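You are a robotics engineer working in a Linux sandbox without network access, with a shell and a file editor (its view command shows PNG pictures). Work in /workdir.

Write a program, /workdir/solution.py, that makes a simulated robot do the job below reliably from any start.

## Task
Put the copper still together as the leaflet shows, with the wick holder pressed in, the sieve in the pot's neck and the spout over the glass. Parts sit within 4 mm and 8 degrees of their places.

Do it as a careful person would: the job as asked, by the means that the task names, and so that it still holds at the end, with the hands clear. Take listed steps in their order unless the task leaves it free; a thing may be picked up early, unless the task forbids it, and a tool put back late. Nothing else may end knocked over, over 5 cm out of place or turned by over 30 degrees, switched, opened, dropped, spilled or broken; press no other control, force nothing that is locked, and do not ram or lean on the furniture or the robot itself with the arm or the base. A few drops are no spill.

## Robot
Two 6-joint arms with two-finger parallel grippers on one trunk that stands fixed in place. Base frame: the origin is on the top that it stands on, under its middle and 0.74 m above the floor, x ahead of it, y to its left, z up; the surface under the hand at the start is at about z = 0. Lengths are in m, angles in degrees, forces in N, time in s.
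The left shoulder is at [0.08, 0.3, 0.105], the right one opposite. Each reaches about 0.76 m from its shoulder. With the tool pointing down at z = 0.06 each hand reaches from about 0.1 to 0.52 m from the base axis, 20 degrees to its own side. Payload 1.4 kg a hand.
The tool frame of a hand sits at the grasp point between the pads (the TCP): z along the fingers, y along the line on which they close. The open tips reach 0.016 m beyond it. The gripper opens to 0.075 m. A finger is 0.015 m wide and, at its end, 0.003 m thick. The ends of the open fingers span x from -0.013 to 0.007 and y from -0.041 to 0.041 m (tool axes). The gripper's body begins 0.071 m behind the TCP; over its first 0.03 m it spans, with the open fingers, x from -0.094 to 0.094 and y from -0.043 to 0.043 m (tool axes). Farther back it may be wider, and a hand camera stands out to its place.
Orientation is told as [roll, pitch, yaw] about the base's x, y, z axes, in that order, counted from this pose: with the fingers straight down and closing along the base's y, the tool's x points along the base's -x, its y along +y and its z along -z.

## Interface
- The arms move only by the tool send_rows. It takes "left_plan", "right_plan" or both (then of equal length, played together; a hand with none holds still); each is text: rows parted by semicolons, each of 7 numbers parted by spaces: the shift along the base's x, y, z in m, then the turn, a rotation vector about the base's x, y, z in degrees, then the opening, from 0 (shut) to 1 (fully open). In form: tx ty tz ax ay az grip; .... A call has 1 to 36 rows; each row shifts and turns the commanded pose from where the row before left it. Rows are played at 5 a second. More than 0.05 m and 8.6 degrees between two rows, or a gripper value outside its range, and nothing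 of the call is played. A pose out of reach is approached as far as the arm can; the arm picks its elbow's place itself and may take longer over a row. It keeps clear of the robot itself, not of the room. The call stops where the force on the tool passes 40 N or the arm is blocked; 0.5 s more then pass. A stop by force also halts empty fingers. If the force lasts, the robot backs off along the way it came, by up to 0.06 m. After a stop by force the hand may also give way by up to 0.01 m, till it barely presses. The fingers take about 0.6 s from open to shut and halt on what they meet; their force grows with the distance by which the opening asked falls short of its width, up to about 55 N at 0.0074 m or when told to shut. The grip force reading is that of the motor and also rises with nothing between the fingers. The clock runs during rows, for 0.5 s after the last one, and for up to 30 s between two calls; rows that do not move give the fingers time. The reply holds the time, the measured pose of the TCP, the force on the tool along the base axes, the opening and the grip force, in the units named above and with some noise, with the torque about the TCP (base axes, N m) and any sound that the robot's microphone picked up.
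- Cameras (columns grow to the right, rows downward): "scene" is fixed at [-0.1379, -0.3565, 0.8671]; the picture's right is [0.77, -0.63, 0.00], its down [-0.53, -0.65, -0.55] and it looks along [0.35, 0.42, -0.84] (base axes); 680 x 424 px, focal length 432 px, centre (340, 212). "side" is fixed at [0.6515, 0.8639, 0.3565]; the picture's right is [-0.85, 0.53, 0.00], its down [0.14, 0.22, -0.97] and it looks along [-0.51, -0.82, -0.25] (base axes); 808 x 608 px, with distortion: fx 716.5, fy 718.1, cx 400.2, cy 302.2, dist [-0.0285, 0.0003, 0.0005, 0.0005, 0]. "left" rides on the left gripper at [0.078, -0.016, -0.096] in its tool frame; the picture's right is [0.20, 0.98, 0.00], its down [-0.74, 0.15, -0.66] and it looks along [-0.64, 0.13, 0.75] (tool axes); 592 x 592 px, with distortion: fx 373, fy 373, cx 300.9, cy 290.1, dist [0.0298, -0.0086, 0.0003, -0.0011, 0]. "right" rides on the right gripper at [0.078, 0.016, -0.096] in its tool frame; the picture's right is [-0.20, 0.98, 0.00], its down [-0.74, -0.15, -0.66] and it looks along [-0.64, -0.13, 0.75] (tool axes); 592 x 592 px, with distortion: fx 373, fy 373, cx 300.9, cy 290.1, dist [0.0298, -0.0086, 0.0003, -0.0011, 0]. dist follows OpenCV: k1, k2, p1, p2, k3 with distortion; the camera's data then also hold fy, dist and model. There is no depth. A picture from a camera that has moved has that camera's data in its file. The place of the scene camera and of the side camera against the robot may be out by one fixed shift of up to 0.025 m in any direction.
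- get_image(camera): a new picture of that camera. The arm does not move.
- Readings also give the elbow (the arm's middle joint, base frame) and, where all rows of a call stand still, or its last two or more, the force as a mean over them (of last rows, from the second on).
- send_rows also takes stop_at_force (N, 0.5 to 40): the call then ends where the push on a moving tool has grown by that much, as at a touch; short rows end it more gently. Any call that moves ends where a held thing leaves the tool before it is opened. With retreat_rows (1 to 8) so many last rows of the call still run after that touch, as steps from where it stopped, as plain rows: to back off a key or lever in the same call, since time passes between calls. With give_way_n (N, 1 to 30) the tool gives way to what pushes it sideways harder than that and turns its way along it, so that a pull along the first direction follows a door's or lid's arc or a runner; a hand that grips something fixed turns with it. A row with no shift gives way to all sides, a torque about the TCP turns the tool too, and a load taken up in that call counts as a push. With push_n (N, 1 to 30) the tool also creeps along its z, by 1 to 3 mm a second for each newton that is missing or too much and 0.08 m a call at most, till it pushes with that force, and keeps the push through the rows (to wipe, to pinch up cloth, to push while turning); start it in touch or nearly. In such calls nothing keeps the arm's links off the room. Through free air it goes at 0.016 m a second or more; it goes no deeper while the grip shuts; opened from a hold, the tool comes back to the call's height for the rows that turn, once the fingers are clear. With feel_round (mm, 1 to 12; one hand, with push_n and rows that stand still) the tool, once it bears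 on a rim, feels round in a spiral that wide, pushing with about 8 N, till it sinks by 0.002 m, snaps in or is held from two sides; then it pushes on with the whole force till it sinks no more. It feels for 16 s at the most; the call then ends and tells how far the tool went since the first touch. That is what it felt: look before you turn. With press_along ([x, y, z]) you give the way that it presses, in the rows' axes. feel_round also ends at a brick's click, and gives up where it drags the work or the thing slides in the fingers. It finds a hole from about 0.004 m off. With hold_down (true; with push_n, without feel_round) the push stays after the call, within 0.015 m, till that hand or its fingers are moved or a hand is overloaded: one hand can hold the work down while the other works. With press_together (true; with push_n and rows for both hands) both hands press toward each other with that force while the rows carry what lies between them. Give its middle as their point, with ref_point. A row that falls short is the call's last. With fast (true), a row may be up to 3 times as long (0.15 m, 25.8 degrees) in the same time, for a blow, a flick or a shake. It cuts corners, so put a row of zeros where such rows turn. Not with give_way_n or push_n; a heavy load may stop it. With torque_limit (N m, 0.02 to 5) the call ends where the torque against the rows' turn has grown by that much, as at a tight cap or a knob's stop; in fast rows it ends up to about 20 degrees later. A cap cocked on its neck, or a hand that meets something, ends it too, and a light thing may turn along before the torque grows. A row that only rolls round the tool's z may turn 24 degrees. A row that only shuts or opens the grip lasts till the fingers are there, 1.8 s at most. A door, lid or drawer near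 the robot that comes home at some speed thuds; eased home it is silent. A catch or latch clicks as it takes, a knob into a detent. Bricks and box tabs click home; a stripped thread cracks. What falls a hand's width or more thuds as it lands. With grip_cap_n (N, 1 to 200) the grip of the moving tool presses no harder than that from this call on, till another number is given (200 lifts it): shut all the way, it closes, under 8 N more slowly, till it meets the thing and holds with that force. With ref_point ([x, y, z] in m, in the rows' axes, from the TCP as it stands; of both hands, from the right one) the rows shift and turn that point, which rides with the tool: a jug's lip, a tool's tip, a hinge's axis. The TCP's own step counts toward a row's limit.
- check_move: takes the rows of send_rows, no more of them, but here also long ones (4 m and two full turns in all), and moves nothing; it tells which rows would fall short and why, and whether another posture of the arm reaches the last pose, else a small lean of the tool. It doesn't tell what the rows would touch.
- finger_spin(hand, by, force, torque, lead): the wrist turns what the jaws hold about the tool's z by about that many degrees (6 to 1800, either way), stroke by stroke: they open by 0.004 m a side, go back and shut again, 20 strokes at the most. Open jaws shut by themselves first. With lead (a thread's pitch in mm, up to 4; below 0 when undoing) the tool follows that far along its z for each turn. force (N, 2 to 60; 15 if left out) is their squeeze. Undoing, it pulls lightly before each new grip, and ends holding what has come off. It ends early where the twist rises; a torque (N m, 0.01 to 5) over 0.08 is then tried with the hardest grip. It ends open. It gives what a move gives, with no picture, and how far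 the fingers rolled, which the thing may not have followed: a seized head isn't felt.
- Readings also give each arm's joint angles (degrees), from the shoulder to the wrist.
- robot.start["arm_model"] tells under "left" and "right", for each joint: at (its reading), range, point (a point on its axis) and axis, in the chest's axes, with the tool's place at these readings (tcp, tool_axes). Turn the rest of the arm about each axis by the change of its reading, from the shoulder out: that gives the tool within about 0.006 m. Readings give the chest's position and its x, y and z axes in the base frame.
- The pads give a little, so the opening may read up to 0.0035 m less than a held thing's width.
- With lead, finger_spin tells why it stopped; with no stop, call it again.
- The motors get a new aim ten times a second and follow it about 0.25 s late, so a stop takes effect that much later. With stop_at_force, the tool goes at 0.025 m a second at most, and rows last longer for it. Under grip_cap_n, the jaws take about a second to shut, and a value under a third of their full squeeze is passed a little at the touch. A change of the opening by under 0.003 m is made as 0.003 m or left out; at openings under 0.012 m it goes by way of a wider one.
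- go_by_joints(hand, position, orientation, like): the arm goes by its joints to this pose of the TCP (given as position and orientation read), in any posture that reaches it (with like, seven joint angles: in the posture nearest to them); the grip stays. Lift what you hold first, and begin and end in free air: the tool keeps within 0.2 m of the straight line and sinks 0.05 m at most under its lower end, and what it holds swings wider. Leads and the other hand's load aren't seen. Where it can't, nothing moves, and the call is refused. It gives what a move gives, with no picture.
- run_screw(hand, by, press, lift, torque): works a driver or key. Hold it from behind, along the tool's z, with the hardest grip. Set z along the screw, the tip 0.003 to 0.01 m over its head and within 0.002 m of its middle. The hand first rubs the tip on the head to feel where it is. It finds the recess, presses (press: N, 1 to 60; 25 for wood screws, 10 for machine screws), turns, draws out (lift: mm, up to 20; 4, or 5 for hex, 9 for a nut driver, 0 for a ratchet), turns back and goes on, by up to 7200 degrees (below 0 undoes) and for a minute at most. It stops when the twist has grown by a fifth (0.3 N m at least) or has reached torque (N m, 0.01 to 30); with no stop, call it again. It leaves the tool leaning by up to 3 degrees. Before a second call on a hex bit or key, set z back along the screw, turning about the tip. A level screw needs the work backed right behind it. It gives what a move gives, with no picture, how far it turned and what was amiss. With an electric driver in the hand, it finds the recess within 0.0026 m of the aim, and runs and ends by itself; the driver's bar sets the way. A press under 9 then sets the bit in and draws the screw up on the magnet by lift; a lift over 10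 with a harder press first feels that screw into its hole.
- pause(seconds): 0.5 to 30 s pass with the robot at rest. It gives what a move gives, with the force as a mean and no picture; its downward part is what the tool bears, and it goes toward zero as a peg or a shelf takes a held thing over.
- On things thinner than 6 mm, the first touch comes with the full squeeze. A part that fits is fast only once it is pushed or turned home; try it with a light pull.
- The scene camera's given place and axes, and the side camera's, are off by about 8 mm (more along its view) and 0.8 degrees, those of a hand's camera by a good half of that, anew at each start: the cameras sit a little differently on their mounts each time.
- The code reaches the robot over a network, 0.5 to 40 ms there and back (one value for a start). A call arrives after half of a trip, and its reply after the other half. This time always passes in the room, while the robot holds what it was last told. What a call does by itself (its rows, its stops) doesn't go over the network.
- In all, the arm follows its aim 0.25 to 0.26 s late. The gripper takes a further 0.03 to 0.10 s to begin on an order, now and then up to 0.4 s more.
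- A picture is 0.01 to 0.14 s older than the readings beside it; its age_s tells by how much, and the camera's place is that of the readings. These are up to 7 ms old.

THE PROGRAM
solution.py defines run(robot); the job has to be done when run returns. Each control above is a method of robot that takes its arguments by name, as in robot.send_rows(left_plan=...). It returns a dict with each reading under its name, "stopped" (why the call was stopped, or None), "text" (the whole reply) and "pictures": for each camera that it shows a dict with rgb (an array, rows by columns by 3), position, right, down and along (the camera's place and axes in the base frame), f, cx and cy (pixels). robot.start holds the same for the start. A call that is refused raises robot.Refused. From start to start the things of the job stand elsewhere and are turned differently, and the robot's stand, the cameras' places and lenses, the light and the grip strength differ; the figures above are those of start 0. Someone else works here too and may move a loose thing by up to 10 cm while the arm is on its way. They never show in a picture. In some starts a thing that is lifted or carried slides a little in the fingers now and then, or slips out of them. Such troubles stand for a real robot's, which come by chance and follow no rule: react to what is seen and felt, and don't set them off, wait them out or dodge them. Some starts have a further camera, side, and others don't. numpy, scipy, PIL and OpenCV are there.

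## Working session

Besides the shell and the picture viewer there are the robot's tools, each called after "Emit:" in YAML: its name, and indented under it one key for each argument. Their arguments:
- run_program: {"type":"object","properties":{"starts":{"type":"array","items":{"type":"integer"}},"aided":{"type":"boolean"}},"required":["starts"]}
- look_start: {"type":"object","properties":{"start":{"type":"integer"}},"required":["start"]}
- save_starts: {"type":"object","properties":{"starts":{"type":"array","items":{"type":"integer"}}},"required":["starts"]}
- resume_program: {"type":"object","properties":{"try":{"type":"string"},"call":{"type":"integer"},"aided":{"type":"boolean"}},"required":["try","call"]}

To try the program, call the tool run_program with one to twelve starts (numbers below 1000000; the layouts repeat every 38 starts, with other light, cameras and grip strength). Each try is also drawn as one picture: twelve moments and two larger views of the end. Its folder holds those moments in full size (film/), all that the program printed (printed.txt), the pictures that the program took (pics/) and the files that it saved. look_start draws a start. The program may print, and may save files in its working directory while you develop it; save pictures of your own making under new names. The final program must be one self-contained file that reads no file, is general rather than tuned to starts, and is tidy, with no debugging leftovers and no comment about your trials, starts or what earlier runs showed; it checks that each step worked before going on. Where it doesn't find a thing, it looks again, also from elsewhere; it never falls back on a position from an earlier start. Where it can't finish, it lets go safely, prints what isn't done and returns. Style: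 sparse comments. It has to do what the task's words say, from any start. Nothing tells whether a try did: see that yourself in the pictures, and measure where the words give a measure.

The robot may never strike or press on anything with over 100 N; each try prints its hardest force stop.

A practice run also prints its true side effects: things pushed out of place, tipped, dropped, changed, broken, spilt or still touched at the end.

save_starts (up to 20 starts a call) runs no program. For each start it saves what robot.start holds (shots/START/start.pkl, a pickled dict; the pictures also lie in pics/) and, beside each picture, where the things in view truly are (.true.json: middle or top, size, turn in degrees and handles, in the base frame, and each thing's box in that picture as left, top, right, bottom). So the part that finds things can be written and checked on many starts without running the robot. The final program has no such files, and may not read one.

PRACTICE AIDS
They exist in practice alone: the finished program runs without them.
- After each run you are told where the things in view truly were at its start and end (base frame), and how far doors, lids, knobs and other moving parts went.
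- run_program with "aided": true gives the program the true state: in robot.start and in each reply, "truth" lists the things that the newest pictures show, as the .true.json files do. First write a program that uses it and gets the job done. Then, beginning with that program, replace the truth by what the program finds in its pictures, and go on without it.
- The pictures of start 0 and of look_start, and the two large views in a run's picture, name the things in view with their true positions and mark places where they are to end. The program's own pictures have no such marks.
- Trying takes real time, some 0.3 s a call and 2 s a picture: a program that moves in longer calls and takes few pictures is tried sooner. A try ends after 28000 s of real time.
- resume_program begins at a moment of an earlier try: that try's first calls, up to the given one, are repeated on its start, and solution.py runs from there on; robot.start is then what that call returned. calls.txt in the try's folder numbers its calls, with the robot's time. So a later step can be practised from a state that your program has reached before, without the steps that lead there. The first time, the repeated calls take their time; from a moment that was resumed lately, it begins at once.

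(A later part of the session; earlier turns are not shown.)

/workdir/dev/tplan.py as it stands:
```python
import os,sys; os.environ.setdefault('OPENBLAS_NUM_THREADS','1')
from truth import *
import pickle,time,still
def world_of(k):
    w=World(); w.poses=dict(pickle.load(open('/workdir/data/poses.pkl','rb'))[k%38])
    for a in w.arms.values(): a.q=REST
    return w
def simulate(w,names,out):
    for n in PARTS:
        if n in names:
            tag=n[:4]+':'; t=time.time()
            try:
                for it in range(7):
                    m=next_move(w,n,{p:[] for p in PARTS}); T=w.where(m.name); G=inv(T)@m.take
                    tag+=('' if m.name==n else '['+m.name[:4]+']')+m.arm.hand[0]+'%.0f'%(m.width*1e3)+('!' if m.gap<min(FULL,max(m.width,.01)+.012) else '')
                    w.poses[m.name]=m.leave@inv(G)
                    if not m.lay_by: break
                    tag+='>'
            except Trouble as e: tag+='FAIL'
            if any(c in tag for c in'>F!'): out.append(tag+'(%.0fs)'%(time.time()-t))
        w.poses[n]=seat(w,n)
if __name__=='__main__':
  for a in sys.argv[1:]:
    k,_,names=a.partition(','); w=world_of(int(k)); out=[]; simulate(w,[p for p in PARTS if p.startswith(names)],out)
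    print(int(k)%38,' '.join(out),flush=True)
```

```bash
cd /workdir; cat src/e_motion.py src/f_net.py; cat src/c_models.py
```

```text
from d_world import *


# ---------------------------------------------------------------- moving

REST = DEG * np.array([0, 10, 70, 60, 0, 0])
BAND, STILL = DEG * np.array([0.25, 0.55, 0.5, 0.5, 0.45, 0.4]), 0.08 * DEG


class Friction:
    """How far each joint's aim has to lead it: a sag, and a dead band in the sense of its travel."""

    def __init__(self):
        self.terms = np.c_[0 * BAND, BAND]
        self.cov = np.tile(np.diag([0.3 * DEG, 0.12 * DEG]) ** 2, (6, 1, 1))

    def lead(self, sense):
        return self.terms[:, 0] + self.terms[:, 1] * sense

    def reload(self, sag=None):
        """A load was taken up, or put down again."""
        self.cov[1:5, 0, 0] += (0.5 * DEG) ** 2
        if sag is not None:
            self.terms[:, 0] = sag

    def learn(self, lead, step, distance):
        self.cov += np.diag([0.5 * DEG, 0.06 * DEG]) ** 2 * (distance + 0.006)
        h = np.c_[np.ones(6), np.sign(step)]
        spread = (self.cov @ h[..., None])[..., 0]
        gain = spread / (dot(spread, h) + (0.25 * DEG) ** 2)[:, None] * (abs(step) > STILL)[:, None]
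        self.terms += gain * (lead - self.lead(np.sign(step)))[:, None]
        self.cov -= gain[:, :, None] * spread[:, None]


def ramp(start, end, pace):
    """Postures from start to end, one for each row, that speed up and slow down."""
    fine = links(np.linspace(start, end, 11))[-1]
    step = offset(fine[:-1], fine[1:])
    effort = 10 * max(norm(step[:, :3]).max() / 0.042, norm(step[:, 3:]).max() / (7.5 * DEG)) / pace
    rising = np.arange(int(np.ceil(effort + 1.34))) + 0.5
    speed = np.minimum(np.minimum(rising, rising[::-1]), 1.5)
    return start + np.cumsum(speed)[:, None] / speed.sum() * (end - start)


class Driver:
    """Sends rows to the robot and keeps the world's arms up to date."""

    def __init__(self, robot, world):
        self.robot, self.world, self.rng = robot, world, np.random.default_rng(0)
        self.aim = {hand: read_pose(robot.start, hand) for hand in SIDE}
        self.opening = dict.fromkeys(SIDE, 1.0)
        self.friction = {hand: Friction() for hand in SIDE}
        self.read(robot.start)

    def read(self, reply):
        self.reply = reply
        for hand, arm in self.world.arms.items():
            self.world.move(arm, joints(shift(-foot(hand)) @ read_pose(reply, hand)), reply[hand + '_finger_gap'])

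    def force(self, arm):
        return np.array(self.reply[arm.hand + '_contact_force'])

    def aimed(self, arm):
        return joints(shift(-foot(arm.hand)) @ self.aim[arm.hand])

    def play(self, arm, postures, gap=None, **options):
        """Plays one row for each posture. Returns why the arm stopped, or None."""
        hand = arm.hand
        if gap is not None:
            self.opening[hand] = float(np.clip(gap / FULL, 0, 1))
        aims = np.r_[[self.aim[hand]], shift(foot(hand)) @ links(np.array(postures))[-1]]
        steps = offset(aims[:-1], aims[1:]) / [1, 1, 1, DEG, DEG, DEG]
        pieces = 1 + np.maximum(norm(steps[:, :3]) / 0.049, norm(steps[:, 3:]) / 8.5).astype(int)
        steps = np.repeat(steps / pieces[:, None], pieces, 0)
        for first in range(0, len(steps), 36):
            rows = [' '.join(f'{v:.6f}' for v in (*step, self.opening[hand])) for step in steps[first:first + 36]]
            try:
                reply = self.robot.send_rows(**{hand + '_plan': ';'.join(rows)}, **options)
            except self.robot.Refused as refusal:
                self.aim[hand] = aims[0] if first == 0 else read_pose(self.reply, hand)
                return f'refused: {refusal}'
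            self.read(reply)
            stopped = reply['stopped'] or ('out of reach' if 'out of reach' in reply['text'] else None)
            if stopped:
                self.aim[hand] = read_pose(reply, hand)
                return stopped
        self.aim[hand] = aims[-1]
        return None

    def glide(self, arm, postures, pace=1.0, gap=None, free=True):
        """Takes the joints through the postures, allowing for their friction, and learns about it if nothing is touched."""
        friction, origin = self.friction[arm.hand], arm.q
        rows, start, lead = [], origin, self.aimed(arm) - origin
        for end in postures:
            step = end - start
            lead = np.where(abs(step) > STILL, friction.lead(np.sign(step)), lead)
            rows += list(np.clip(ramp(start, end, pace) + lead, *LIMITS))
            start = end
        stopped = self.play(arm, rows, gap)
        if stopped:
            raise Trouble(f'the {arm.hand} arm was stopped: {stopped}')
        if free:
            friction.learn(rows[-1] - arm.q, step, travel(arm.q, origin))

    def go(self, arm, goal, gap=None):
        path = route(self.world, arm, goal, max(arm.gap, gap or 0), self.rng)
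        if path is None:
            raise Trouble(f'no free way for the {arm.hand} arm')
        self.glide(arm, path, 0.6 if arm.load else 0.9, gap)

    def reach(self, arm, T, pace=0.3, gap=None, free=True):
        """Moves the tool in a straight line."""
        step = offset(arm.tool(), T)
        postures = arm.solve(nudge(arm.tool(), np.linspace(0, 1, int(norm(step[:3]) / 0.05) + 2)[1:, None] * step))
        if room(postures).min() < -DEG:
            raise Trouble(f"the place is out of the {arm.hand} arm's reach")
        self.glide(arm, postures, pace, gap, free)

    def settle(self, arm, T, points, tolerance):
        """Brings these points of the tool close to where T has them."""
        for k in range(7):
            self.reach(arm, T, 0.12)
            if norm((apply(arm.tool(), points) - apply(T, points)) * [1, 1, 0.6]).max() < tolerance * (1 + k / 8):
                return

    def sink(self, arm, T, left):
        """Lets the tool down to T, and aims lower while only friction keeps it short. left() is the way still to go."""
        idle = self.force(arm)[2]
        for extra in np.arange(4) * 3 * MM:
            before = left()
            self.reach(arm, shift(-extra * UP) @ T, 0.05, free=False)
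            if left() < 1.5 * MM or self.force(arm)[2] > idle + 6 or (extra and before - left() < 0.8 * MM):
                return

    def grip(self, arm, gap, **options):
        stopped = self.play(arm, [self.aimed(arm)] * 3, gap, **options)
        if stopped:
            raise Trouble(f'the {arm.hand} hand was stopped: {stopped}')
from e_motion import *


# ---------------------------------------------------------------- telling the parts in a picture

def fold(x):
    h, w, c = x.shape
    return x.reshape(h // 2, 2, w // 2, 2, c).swapaxes(1, 2).reshape(h // 2, w // 2, 4 * c)


def unfold(x):
    h, w, c = x.shape
    return x.reshape(h, w, 2, 2, c // 4).swapaxes(1, 2).reshape(2 * h, 2 * w, c // 4)


def double(x):
    return x.repeat(2, 0).repeat(2, 1)


def relu(x):
    return np.maximum(x, 0)


def convolve(x, weights):
    """A 1 x 1 or 3 x 3 convolution; the last row of the weights is the bias."""
    h, w, c = x.shape
    if len(weights) == c + 1:
        return (x.reshape(-1, c) @ weights[:-1] + weights[-1]).reshape(h, w, -1)
    flat, size = np.pad(x, ((1, 2), (1, 1), (0, 0))).reshape(-1, c), h * (w + 2)
    flat = np.concatenate([flat[k:len(flat) - 2 + k] for k in range(3)], 1)
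    y = sum(flat[k * (w + 2):][:size] @ weights[3 * c * k:3 * c * (k + 1)] for k in range(3))
    return y.reshape(h, w + 2, -1)[:, :w] + weights[-1]


def segment(rgb, layers):
    """A small U-Net: the chance of each label, at half the picture's size."""
    layers = iter(layers)

    def conv(x):
        return convolve(x, next(layers))

    h, w = rgb.shape[:2]
    x = np.pad(rgb, ((0, -h % 32), (0, -w % 32), (0, 0)), 'edge').astype(np.float32) / 64 - 2
    skips = [relu(conv(fold(x)))]
    for blocks in (1, 2, 1, 2):
        x = relu(conv(fold(skips[-1])))
        for _ in range(blocks):
            x = x + relu(conv(x))
        skips.append(x)
    for skip in skips[3:0:-1]:
        x = relu(double(conv(x)) + skip)
        x = x + relu(conv(x))
    x = conv(relu(unfold(conv(x)) + conv(skips[0])))[:h // 2, :w // 2]
    x = np.exp(x - x.max(-1, keepdims=True))
    return x / x.sum(-1, keepdims=True)


@cache
def layers():
    import os, pickle
    return pickle.load(open(os.environ.get('NET', '/workdir/data/w.pkl'), 'rb'))
from b_geom import *


# ---------------------------------------------------------------- the kit (mm)

def ring(inner, outer, low, high, bevel, label, **more):
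    return Lathe([(inner, low, label), (outer, low), (outer, high), (inner + bevel, high), (inner, high - bevel),
                  (inner, low)], **more)


def post(radius, low, high, label, at):
    return Lathe([(0, low, label), (radius, low), (radius, high), (0, high)], at=at)


def helix():
    turn = np.linspace(270, 1440, 80) * DEG
    return np.r_[bezier([(0, 0, 33.5), (-16.8, -3.4, 36.5), (-15.7, -23.9, 38.3), (0, -21.9, 40)], 14)[:-1],
                 np.c_[21.9 * np.cos(turn), 21.9 * np.sin(turn), 29.14 + 2.305 * turn],
                 bezier([(21.9, 0, 87.1), (23.7, 13.9, 88.5), (3.3, 17.3, 91), (0, 0, 91.8)], 14)[1:]]


def finger():
    tip = [(x, y, z) for x, z, thick in ((-5, 15.5, 2.3), (6.1, 15.5, 2.3), (6.4, 12.9, 2.8)) for y in (0, thick)]
    mid = [(-27.9, 0, -16.6), (7.9, 0, -16.6), (-27.9, 6.6, -16.6), (8.5, 6.6, -16.6)]
    top = [(x, y, -58) for x in (-55.8, 10.7) for y in (0, 21.9)]
    root = [(x, y, -71) for x in (-100, 10.7) for y in (0, 21.9)]
    return Shape(Hull(tip + mid, 'hand'), Hull(mid + top, 'hand'), Hull(top + root, 'hand'))


LEGS = [(43 * np.cos(a * DEG), 43 * np.sin(a * DEG), 0) for a in (90, 210, 330)]
SHAPES = {
    'board': Shape(
        box((-64.4, 230), (-64.6, 64.6), (0, 20), 'board'),
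        ring(24.6, 28, 20, 27, 1.1, 'board ring'),
        ring(20.7, 24.1, 20, 25, 1.1, 'board ring', at=(196, 0, 0)),
        *(ring(4.3, 7.9, 20, 32, 1.1, 'board socket', at=at) for at in LEGS),
        ring(36.5, 41.1, 70, 84, 1.5, 'board rim', at=(130, 0, 0), notch=8),
        Lathe([(0, 20, 'board stand'), (35.9, 20), (25.4, 25.5), (25.4, 57), (32, 64.9), (41, 64.9), (41, 70), (0, 70)],
              at=(130, 0, 0)),
        box((280.2, 480.6), (-77.5, -33.1), (0, 20), 'board strip'),
        box((275.6, 445.8), (122, 158.2), (0, 7.8), 'board rack'),
        post(13, 7.8, 104, 'board rack', (295.7, 140.1, 0)), post(13, 7.8, 22, 'board rack', (425.7, 140.1, 0))),
    'leaflet': Shape(
        Hull([(x, y, z) for x in (-210.4, 210.4) for y, z in ((-96.7, 4.5), (50.4, 259.7), (53, 258.3), (-94, 0))],
             'leaflet')),
    'burner': Shape(Lathe(
        [(0, 0, 'burner'), (23, 0), (23.9, 1), (23.9, 18.8, 'burner top'), (12.1, 30), (8.1, 30), (7.3, 29.2),
         (7.3, 18.4), (0, 18.4)])),
    'wick': Shape(Lathe(
        [(0, 0, 'wick plug'), (5.5, 0), (6.6, 1.1), (6.7, 9.2, 'wick'), (11, 9.2), (11, 20.8),
         (3, 20.8, 'wick tip'), (3.1, 28.1), (0, 28.1)])),
    'trivet': Shape(
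        ring(37.7, 47.9, 58.1, 67.9, 1.5, 'trivet'),
        *(Lathe([(0, 0, 'trivet leg'), (2.6, 0), (3.6, 1), (3.6, 58.1), (0, 58.1)], at=at) for at in LEGS)),
    'pot': Shape(Lathe(
        [(0, 0, 'pot'), (34.6, 0), (35.6, 1), (35.6, 7.7), (43.2, 7.7), (47, 16), (49.2, 24), (50, 32), (48.9, 40),
         (46.3, 48), (41.6, 56), (33.8, 63), (24, 70, 'pot neck'), (24, 89.9), (21.9, 89.9), (20.7, 88.6, 'pot inside'),
         (20.7, 71), (17, 71), (17, 70), (40, 40), (33, 5), (0, 5)])),
    'sieve': Shape(Lathe(
        [(0, 0, 'sieve'), (19.8, 0), (19.8, 2.5), (2.6, 2.5, 'sieve knob'), (2.6, 20), (6.1, 22.5), (6.3, 34.2),
         (5, 36.5), (0, 36.5)])),
    'column': Shape(Lathe(
        [(17, 0, 'column foot'), (19.3, 0), (20.1, 0.8), (20.1, 11.6, 'column'), (23.9, 11.6), (23.9, 29.5),
         (24.1, 29.5), (24.1, 36.8), (23.9, 36.8), (23.9, 56.8), (22, 56.8), (20.7, 55.4, 'column inside'), (20.7, 15.6),
         (17, 15.6), (17, 0)])),
    'dome': Shape(Lathe(
        [(0, 0, 'dome foot'), (19, 0), (19.9, 0.9), (19.9, 11.8), (23.8, 11.8, 'dome'), (27.2, 18), (29, 24), (29.4, 30),
         (28.3, 36.5), (24.3, 44), (17.4, 50), (11.6, 56), (9.5, 60.2, 'dome neck'), (9.5, 74), (7.4, 74), (5.5, 72.1),
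         (5.5, 60), (0, 60)])),
    'glass': Shape(Lathe(
        [(0, 0, 'glass'), (19.3, 0), (20.1, 40), (17, 40, 'glass inside'), (17, 6), (0, 6)])),
    'pail': Shape(
        Lathe([(0, 0, 'pail'), (34.5, 0), (35.5, 1), (35.5, 85.3), (37.5, 86.9), (37.5, 89.7), (33.6, 89.7, 'pail inside'),
               (33.6, 2.5), (12, 2.5), (12, 33), (9.8, 33), (5.7, 22), (5.7, 2.5), (0, 2.5)]),
        Tube([(34, 0, 11.5), (54.4, 0, 9.3), (59.9, 0, 4)], 6.2, 'pail spout')),
    'coil': Shape(
        Lathe([(0, 0, 'coil stem'), (4, 0), (5, 1), (5, 33.3), (0, 33.3)]),
        Tube(helix(), 6.85, 'coil'),
        Lathe([(0, 90.8, 'coil cup'), (4.7, 90.8), (9, 99.3), (9, 116.3), (10.7, 122), (8.9, 122), (5.5, 117.7),
               (5.5, 105), (0, 105)])),
    'pipe': Shape(
        Lathe([(0, 81.2, 'pipe end'), (4, 81.2), (5, 82.2), (5, 93.2), (10.3, 93.2), (10.3, 95.5), (6.1, 98.7, 'pipe well'),
               (6.1, 132.7), (3.7, 132.7), (2.8, 131.8), (2.8, 112), (0, 112)]),
        Lathe([(0, 0, 'pipe end'), (4, 0), (5, 1), (5, 11.8), (10.3, 11.8), (10.3, 14.1), (6.1, 17.3), (0, 17.3)],
              at=(130, 0, 0)),
        Tube(bezier([(0, 0, 98.8), (38.4, 0, 133.7), (139.4, 0, 127.8), (130, 0, 20.3)], 40), 9.6, 'pipe')),
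    'thermometer': Shape(Lathe(
        [(0, 0, 'thermometer stem'), (2, 0), (2.4, 0.5), (2.4, 16.1, 'thermometer'), (14.9, 19), (14.9, 30.4),
         (14.1, 30.4, 'thermometer dial'), (0, 30.4)])),
}
FIXTURES, PARTS = list(SHAPES)[:2], list(SHAPES)[2:]
FINGER, PALM = finger(), Shape(box((-100, 12), (-43, 43), (-95, -68), 'hand'))
LABELS = ['', 'hand', *dict.fromkeys(label for shape in SHAPES.values() for s in shape.solids for label in s.labels)]
OWNER = np.array([list(SHAPES).index(label.split()[0]) if k > 1 else -1 for k, label in enumerate(LABELS)])
```

```bash
cd /workdir/dev; cat dry.py wrap.py; (time python3 dry.py) 2>&1 | tail -20
```

```text
"""dry run of the job on a fake robot that sees nothing wrong"""
from slips import *
import collections,tfall,sys
os.chdir('../tmp'); open('log.txt','w')
job=pickle.load(open('../runs/026_start204/end.pkl','rb')); job.__class__=Slippy; job.todrop=sys.argv[1:]; w=job.world; w.rested={}; w.spout_seen=True
fresh=Job(Fake())
for a,b in((job,fresh),(w,fresh.world)):
    for k,v in b.__dict__.items(): a.__dict__.setdefault(k,v)
class F(Fake):
    n=0; pics=0; width={}
    def send_rows(s,**kw):
        r=super().send_rows(**kw)
        for h in SIDE:
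            if s.g[h]==0: r[h+'_finger_gap']=s.width[h]-MM
        return r
r=F(); r.T=dict(job.aim); job.robot=r; job.reply=r.reply(); rng=np.random.default_rng(1)
def look(s,arm,*a,**k):
    for n in PARTS:
        if n not in w.poses:
            w.poses[n]=shift(w.last_seen[n]); w.put(n,tfall.fallen(w,n,tfall.FELL[n][0],rng),LYING,1); w.spout_seen=True
        w.proof[n]=1
    s.matches={n:Match(1) for n in SHAPES}; return s.matches
Logged.look=look
Logged.press=lambda s,n:setattr(s,'pressed',True)
pick=Logged.pick
def p(s,n,m): r.width[m.arm.hand]=m.width; return pick(s,n,m)
Logged.pick=p
job.work(); print(r.calls,'%.0f'%r.t,'%.1f'%time.process_time(),job.done)
"""Development only: runs the job with a log, snapshots and errors against the truth."""
import os; os.environ.setdefault('OPENBLAS_NUM_THREADS','1')
from truth import *
import still,pickle,time,traceback,functools,resource,glob,builtins
cv2.setNumThreads(1)
np.set_printoptions(precision=1,suppress=True,linewidth=250)
LOG=[None]
def log(*a):
    LOG[0]=LOG[0] or open('log.txt','a')
    builtins.print(*a,file=LOG[0],flush=True)
def say(*a): log('!!',*a)
still.print=say
class Spy:
    def __init__(s,robot): s.r=robot; s.start=robot.start; s.Refused=robot.Refused; s.n=0; s.pics=0; s.truth=robot.start.get('truth'); s.t=0; s.known={}
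    def __getattr__(s,k):
        f=getattr(s.r,k)
        def call(**kw):
            s.n+=1; r=f(**kw)
            if k=='get_image': s.pics+=1; s.truth=r.get('truth'); s.shot=r['pictures'][kw['camera']]; s.known.update({NAMES[t['name']]:t for t in s.truth or [] if t['name'] in NAMES})
            else:
                s.t=r.get('t',s.t)
                for h in SIDE:
                    if h+'_plan' in kw:
                        with open('trace.txt','a') as fo: builtins.print(s.n,h[0],kw[h+'_plan'].count(';')+1,'cmd',np.array([x.split() for x in kw[h+'_plan'].split(';')],float)[:,:6].sum(0)*[1e3,1e3,1e3,1,1,1],'at',np.array(r[h+'_position'])*1e3,np.array(r[h+'_orientation']),'F',np.array(r[h+'_contact_force']),'gap %.1f'%(r[h+'_finger_gap']*1e3),file=fo)
                if r.get('stopped'): log('   STOP',r['stopped'])
                if 'out of reach' in r['text']: log('   REACH',[l for l in r['text'].split('\n') if 'reach' in l][0][:300],[(np.array(r[h+'_joint angles'])).round().tolist() for h in SIDE])
                extra=[l for l in r['text'].split('\n') if 'sound' in l or 'heard' in l]
                if extra: log('   SOUND',extra)
            return r
        return call
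def mid(n): return np.array([{'pail':.013,'pipe':.065}.get(n,0),0,(SHAPES[n].high[2])/2])
def errors(w,truth,names):
    out=[]
    for t in truth or []:
        n=NAMES.get(t['name'])
        if n in names and n in w.poses and n!='leaflet':
            T=w.where(n); out.append('%s%s/%.1f(%.1f)'%(n[:4],(1e3*(apply(T,mid(n))-t['centre'])).round(1),tilt(T)/DEG,t['tilt']))
    return ' '.join(out)
class Logged(Job):
    focus=None
    def __getstate__(s): return {k:v for k,v in s.__dict__.items() if k not in('robot','reply')}
    def look(s,arm,*a,**k):
        w=s.world; before=pickle.dumps(w); t=time.process_time(); known=set(w.poses)
        m=super().look(arm,*a,**k); r=s.robot
        os.makedirs('looks',exist_ok=True)
        pickle.dump(dict(before=before,after=pickle.dumps(w),hand=arm.hand,done=list(s.done),truth=r.truth,call=r.n,shot={k:v for k,v in r.shot.items() if k!='rgb'}),open('looks/%03d.pkl'%r.pics,'wb'))
        names=[s.focus,SEATS[s.focus][0]] if s.focus else list(set(w.poses)-known)
        log('  pic',r.pics,'c%d'%r.n,arm.hand[0],'%.1fs'%(time.process_time()-t),' '.join('%s:%.2f/%d'%(n[:4],m[n].score,m[n].area) for n in m if n in names or (m[n].score<.5 and m[n].area>100)),'|',errors(w,r.truth,names))
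        return m
    def advance(s,name,*a):
        s.focus=name; os.makedirs('snaps',exist_ok=True); pickle.dump(s,open('snaps/%04d_%s.pkl'%(s.robot.n,name),'wb'))
        log('ADVANCE',name,'call',s.robot.n,'t %.0f'%s.robot.t,'cpu %.0f'%time.process_time()); return super().advance(name,*a)
def traced(name):
    f=getattr(Job,name)
    def g(s,*a,**k):
        log(' ',name,*[x if isinstance(x,str) else x.hand if isinstance(x,Arm) else '' for x in a]); return f(s,*a,**k)
    setattr(Logged,name,g)
for n in('pick','lay','insert','release','inspect','press','drop','review','forget'):
    if hasattr(Job,n): traced(n)
_plan=still.next_move
def planned(world,name,*a):
    t=time.process_time(); m=_plan(world,name,*a)
    log('  plan',m.name,m.arm.hand,'w %.0f gap %.0f d %.0f'%(m.width*1e3,m.gap*1e3,m.depth*1e3),'lay' if m.lay_by else 'seat','lean',None if m.take is None else round(180-tilt(m.take)/DEG),round(180-tilt(m.leave)/DEG),'%.1fs'%(time.process_time()-t)); return m
still.next_move=planned
def finish(job):
    w=job.world; pickle.dump(job,open('end.pkl','wb'))
    print('t %.0f calls %d pics %d cpu %.0f MB %d'%(job.robot.t,job.robot.n,job.robot.pics,time.process_time(),resource.getrusage(0).ru_maxrss/1e3),'todo',[n for n in PARTS if n not in job.done][:3])
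def align(w,tr):
    n=[k for k in tr if k in w.poses and k!='leaflet']; A=np.array([apply(w.where(k),mid(k)) for k in n]); B=np.array([tr[k]['centre'] for k in n])
    R=Rotation.align_vectors((B-B.mean(0))*[1,1,0],(A-A.mean(0))*[1,1,0])[0]; E=R.apply(A-A.mean(0))-(B-B.mean(0))
    return ' '.join('%s %.0f/%.0f'%(k[:4],1e3*norm(e),tilt(w.where(k))/DEG-tr[k]['tilt']) for k,e in zip(n,E) if norm(e)>.0025 or abs(tilt(w.where(k))/DEG-tr[k]['tilt'])>5)
def survey(robot):
    spy=Spy(robot); job=Logged(spy)
    try:
        for arm in job.world.arms.values(): job.glide(arm,[DEG*np.array([0,15,70,70,0,0]),REST])
        job.find(FIXTURES,list(SHAPES))
    except Exception: log(traceback.format_exc()); print(traceback.format_exc()[-300:])
    print('off:',align(job.world,spy.known),'weak',{k:round(v,2) for k,v in job.world.proof.items() if v<.55}); finish(job)
def run(robot,snap=None):
    spy=Spy(robot)
    if snap:
        job=pickle.load(open(snap,'rb')); job.robot=spy; job.reply=robot.start
    else: job=Logged(spy)
    try: job.work()
    except Exception: log(traceback.format_exc()); print(traceback.format_exc()[-400:])
    finish(job)
  File "/workdir/dev/slips.py", line 6, in insert
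    if name not in s.todrop: return super().insert(name,move)
                                    ~~~~~~~~~~~~~~^^^^^^^^^^^
  File "/workdir/dev/wrap.py", line 56, in g
    log(' ',name,*[x if isinstance(x,str) else x.hand if isinstance(x,Arm) else '' for x in a]); return f(s,*a,**k)
                                                                                                        ~^^^^^^^^^^
  File "/workdir/dev/still.py", line 2257, in insert
    self.sink(arm, target(max(depth - 7 * MM, -2 * MM), aside), lambda: height() - max(depth - 7 * MM, 0))
    ~~~~~~~~~^^^^^^^^^^^^^^^^^^^^^^^^^^^^^^^^^^^^^^^^^^^^^^^^^^^^^^^^^^^^^^^^^^^^^^^^^^^^^^^^^^^^^^^^^^^^^
  File "/workdir/dev/still.py", line 991, in sink
    idle = self.force(arm)[2]
           ~~~~~~~~~~^^^^^
  File "/workdir/dev/still.py", line 924, in force
    return np.array(self.reply[arm.hand + '_contact_force'])
                    ~~~~~~~~~~^^^^^^^^^^^^^^^^^^^^^^^^^^^^^
KeyError: 'left_contact_force'

real	0m0.985s
user	0m0.820s
sys	0m0.084s
```

```bash
cd /workdir/dev; cat tfall.py | head -60; cat slips.py; grep -n "class Fake" -A22 *.py | head -50
```

```text
"""tfall.py SEED COUNT [names]: can the planner bring fallen parts home?"""
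from tplan import *
FELL={'burner':(137,180,90),'wick':(90,),'trivet':(68,180),'pot':(118,),'sieve':(113,),'column':(90,180),'dome':(108,),'glass':(90,180),'pail':(89,),'coil':(90,),'pipe':(94,),'thermometer':(180,57)}
def fallen(w,n,angle,rng):
    a,b=w.centre(n),seat(w,n)[:3,3]
    while True:
        c=a+(b-a)*rng.uniform(0,1)+rng.normal(0,.08,3)
        R=spin(2,rng.uniform(0,7))@spin(1,angle*DEG)@spin(2,{'trivet':-30,'pail':rng.uniform(50,310),'pipe':rng.choice([-87.3,87.3])}.get(n,0)*DEG)
        T=shift([*(c-apply(R,SHAPES[n].centre))[:2],-lowest(n,R)])@R; B=SHAPES[n].balls
        if w.on_table(c,-.03) and w.gaps(apply(T,B[:,:3]),B[:,3],[n],table=False).min()>0: return T
def trial(k,n,angle,rng):
    w=world_of(k)
    for p in earlier(n): w.poses[p]=seat(w,p)
    w.poses[n]=fallen(w,n,angle,rng); t=time.process_time(); tag=''; start=dict(w.poses)
    B=SHAPES[n].balls; near=w.gaps(apply(w.poses[n],B[:,:3]),B[:,3],[n],table=False).min()
    try:
        for it in range(12):
            m=next_move(w,n,{p:[] for p in PARTS},False,rng); giver=w.holder(m.name)
            if not m.arm.load:
                T=m.leave@w.poses[m.name] if giver else w.poses[m.name]
                if giver: giver.load=None; giver.q=REST; tag+='~'
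                else: w.rested[m.name]=T
                tag+=('' if m.name==n else '['+m.name[:4]+']')+m.arm.hand[0]+'%.0f'%(m.width*1e3)
                w.poses[m.name]=inv(m.take)@T; m.arm.load=m.name; m.arm.q=m.arm.solve(m.take); m.arm.gap=m.width-MM
            else:
                w.poses[m.name]=m.leave@w.poses[m.name]; m.arm.load=None; m.arm.q=REST; m.arm.gap=FULL
                if not m.lay_by: break
                tag+='>%.0f>'%(tilt(w.poses[m.name])/DEG)
        else: tag+='LOOP'
    except Trouble as e: tag+='FAIL(%.0f,%.0f|%.0f)'%(*(start[n][:2,3]*1e3),near*1e3)
    return tag+'(%.0f)'%(time.process_time()-t)
if __name__=='__main__':
    for n in sys.argv[3:] or PARTS:
        for angle in FELL[n]:
            rng=np.random.default_rng(int(sys.argv[1])); print(n,angle,*[trial(rng.integers(38),n,angle,rng) for _ in range(int(sys.argv[2]))],flush=True)
"""Development only: the job, with some parts let fall on their way."""
from wrap import *
import wrap
class Slippy(Logged):
    def insert(s,name,move):
        if name not in s.todrop: return super().insert(name,move)
        s.todrop.remove(name); arm,w,rng=move.arm,s.world,s.rng; load=(name,w.poses[name])
        goal=arm.solve(shift((headroom(name)+.015)*UP)@move.leave); s.make_way(arm,goal[None])
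        P=np.array([arm.q]+(route(w,arm,goal,arm.gap,rng) or [])); D=np.r_[0,np.cumsum(travel(P[1:],P[:-1]))]; u=rng.uniform(.2,.7)*D[-1]
        s.glide(arm,[*P[1:][D[1:]<u],np.array([np.interp(u,D,x) for x in P.T])],.6)
        if name in('burner','trivet','sieve','column','dome','glass','pail'):
            n=4000; tool=spin(2,rng.uniform(-2,2,n))@spin(1,rng.uniform(-1.9,.9,n))@spin(0,rng.normal(0,.8,n))@pose(DOWN)@spin(2,rng.uniform(-2,2,n))
            T=tool@load[1]; T[:,:3,3]+=w.centre(name)*[1,1,0]+rng.normal(0,.05,(n,3))*[1,1,0]-apply(T,SHAPES[name].centre[None])[:,0]
            T[:,2,3]+=rng.uniform(.02,.07,n)-lowest(name,T); q=arm.solve(T@inv(load[1])); ok=(room(q)>.08)&(abs(tool[:,2,1])<.4)&w.on_table(T[:,:3,3],-.08)
            q=q[ok][np.argsort(abs(tilt(T[ok])-rng.choice([85,100,150])*DEG))][:300]
            for g in q[w.clearance(arm,q,FULL,load=load)>.012][:3] if len(q) else []:
                try: s.go(arm,g); break
                except Trouble as t:
                    log('!!',t)
                    if not arm.load: raise
        log('HARNESS',name,'tilt %.0f at'%(tilt(w.where(name))/DEG),w.centre(name)*1e3)
        Driver.play(s,arm,[s.aimed(arm)]*4,FULL); s.drop(arm)
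        raise Trouble('harness let the %s fall'%name)
def run(robot,snap=None,todrop=None):
    spy=Spy(robot); k=int(os.getcwd().split('start')[-1]) if 'start' in os.getcwd() else 0
    if snap: job=pickle.load(open(snap,'rb')); job.robot=spy; job.reply=robot.start
    else: job=Slippy(spy); job.todrop=list(todrop(k))
    try: job.work()
    except Exception: log(traceback.format_exc()); print(traceback.format_exc()[-400:])
    finish(job)
truth.py:14:class Fake:
truth.py-15-    """A robot that does exactly what it is told."""
truth.py-16-    class Refused(Exception): pass
truth.py-17-    def __init__(s):
truth.py-18-        s.T={h:pose(DOWN,[.398,.295*SIDE[h],.118]) for h in SIDE}; s.g=dict.fromkeys(SIDE,1.); s.t=0; s.calls=0; s.start=s.reply()
truth.py-19-    def reply(s):
truth.py-20-        r={'stopped':None,'text':'','t':s.t}
truth.py-21-        for h in SIDE:
truth.py-22-            r[h+'_position']=s.T[h][:3,3]; r[h+'_orientation']=Rotation.from_matrix(s.T[h][:3,:3]@DOWN).as_euler('xyz',degrees=True); r[h+'_finger_gap']=s.g[h]*FULL
truth.py-23-        return r
truth.py-24-    def send_rows(s,**kw):
truth.py-25-        s.calls+=1
truth.py-26-        for h in SIDE:
truth.py-27-            for row in kw.get(h+'_plan','').split(';'):
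truth.py-28-                if not row: continue
truth.py-29-                v=np.array(row.split(),float); assert norm(v[:3])<=.05 and norm(v[3:6])<=8.6,v
truth.py-30-                s.T[h]=nudge(s.T[h],v[:6]*[1,1,1,DEG,DEG,DEG]); s.g[h]=v[6]; s.t+=.2
truth.py-31-        return s.reply()
```

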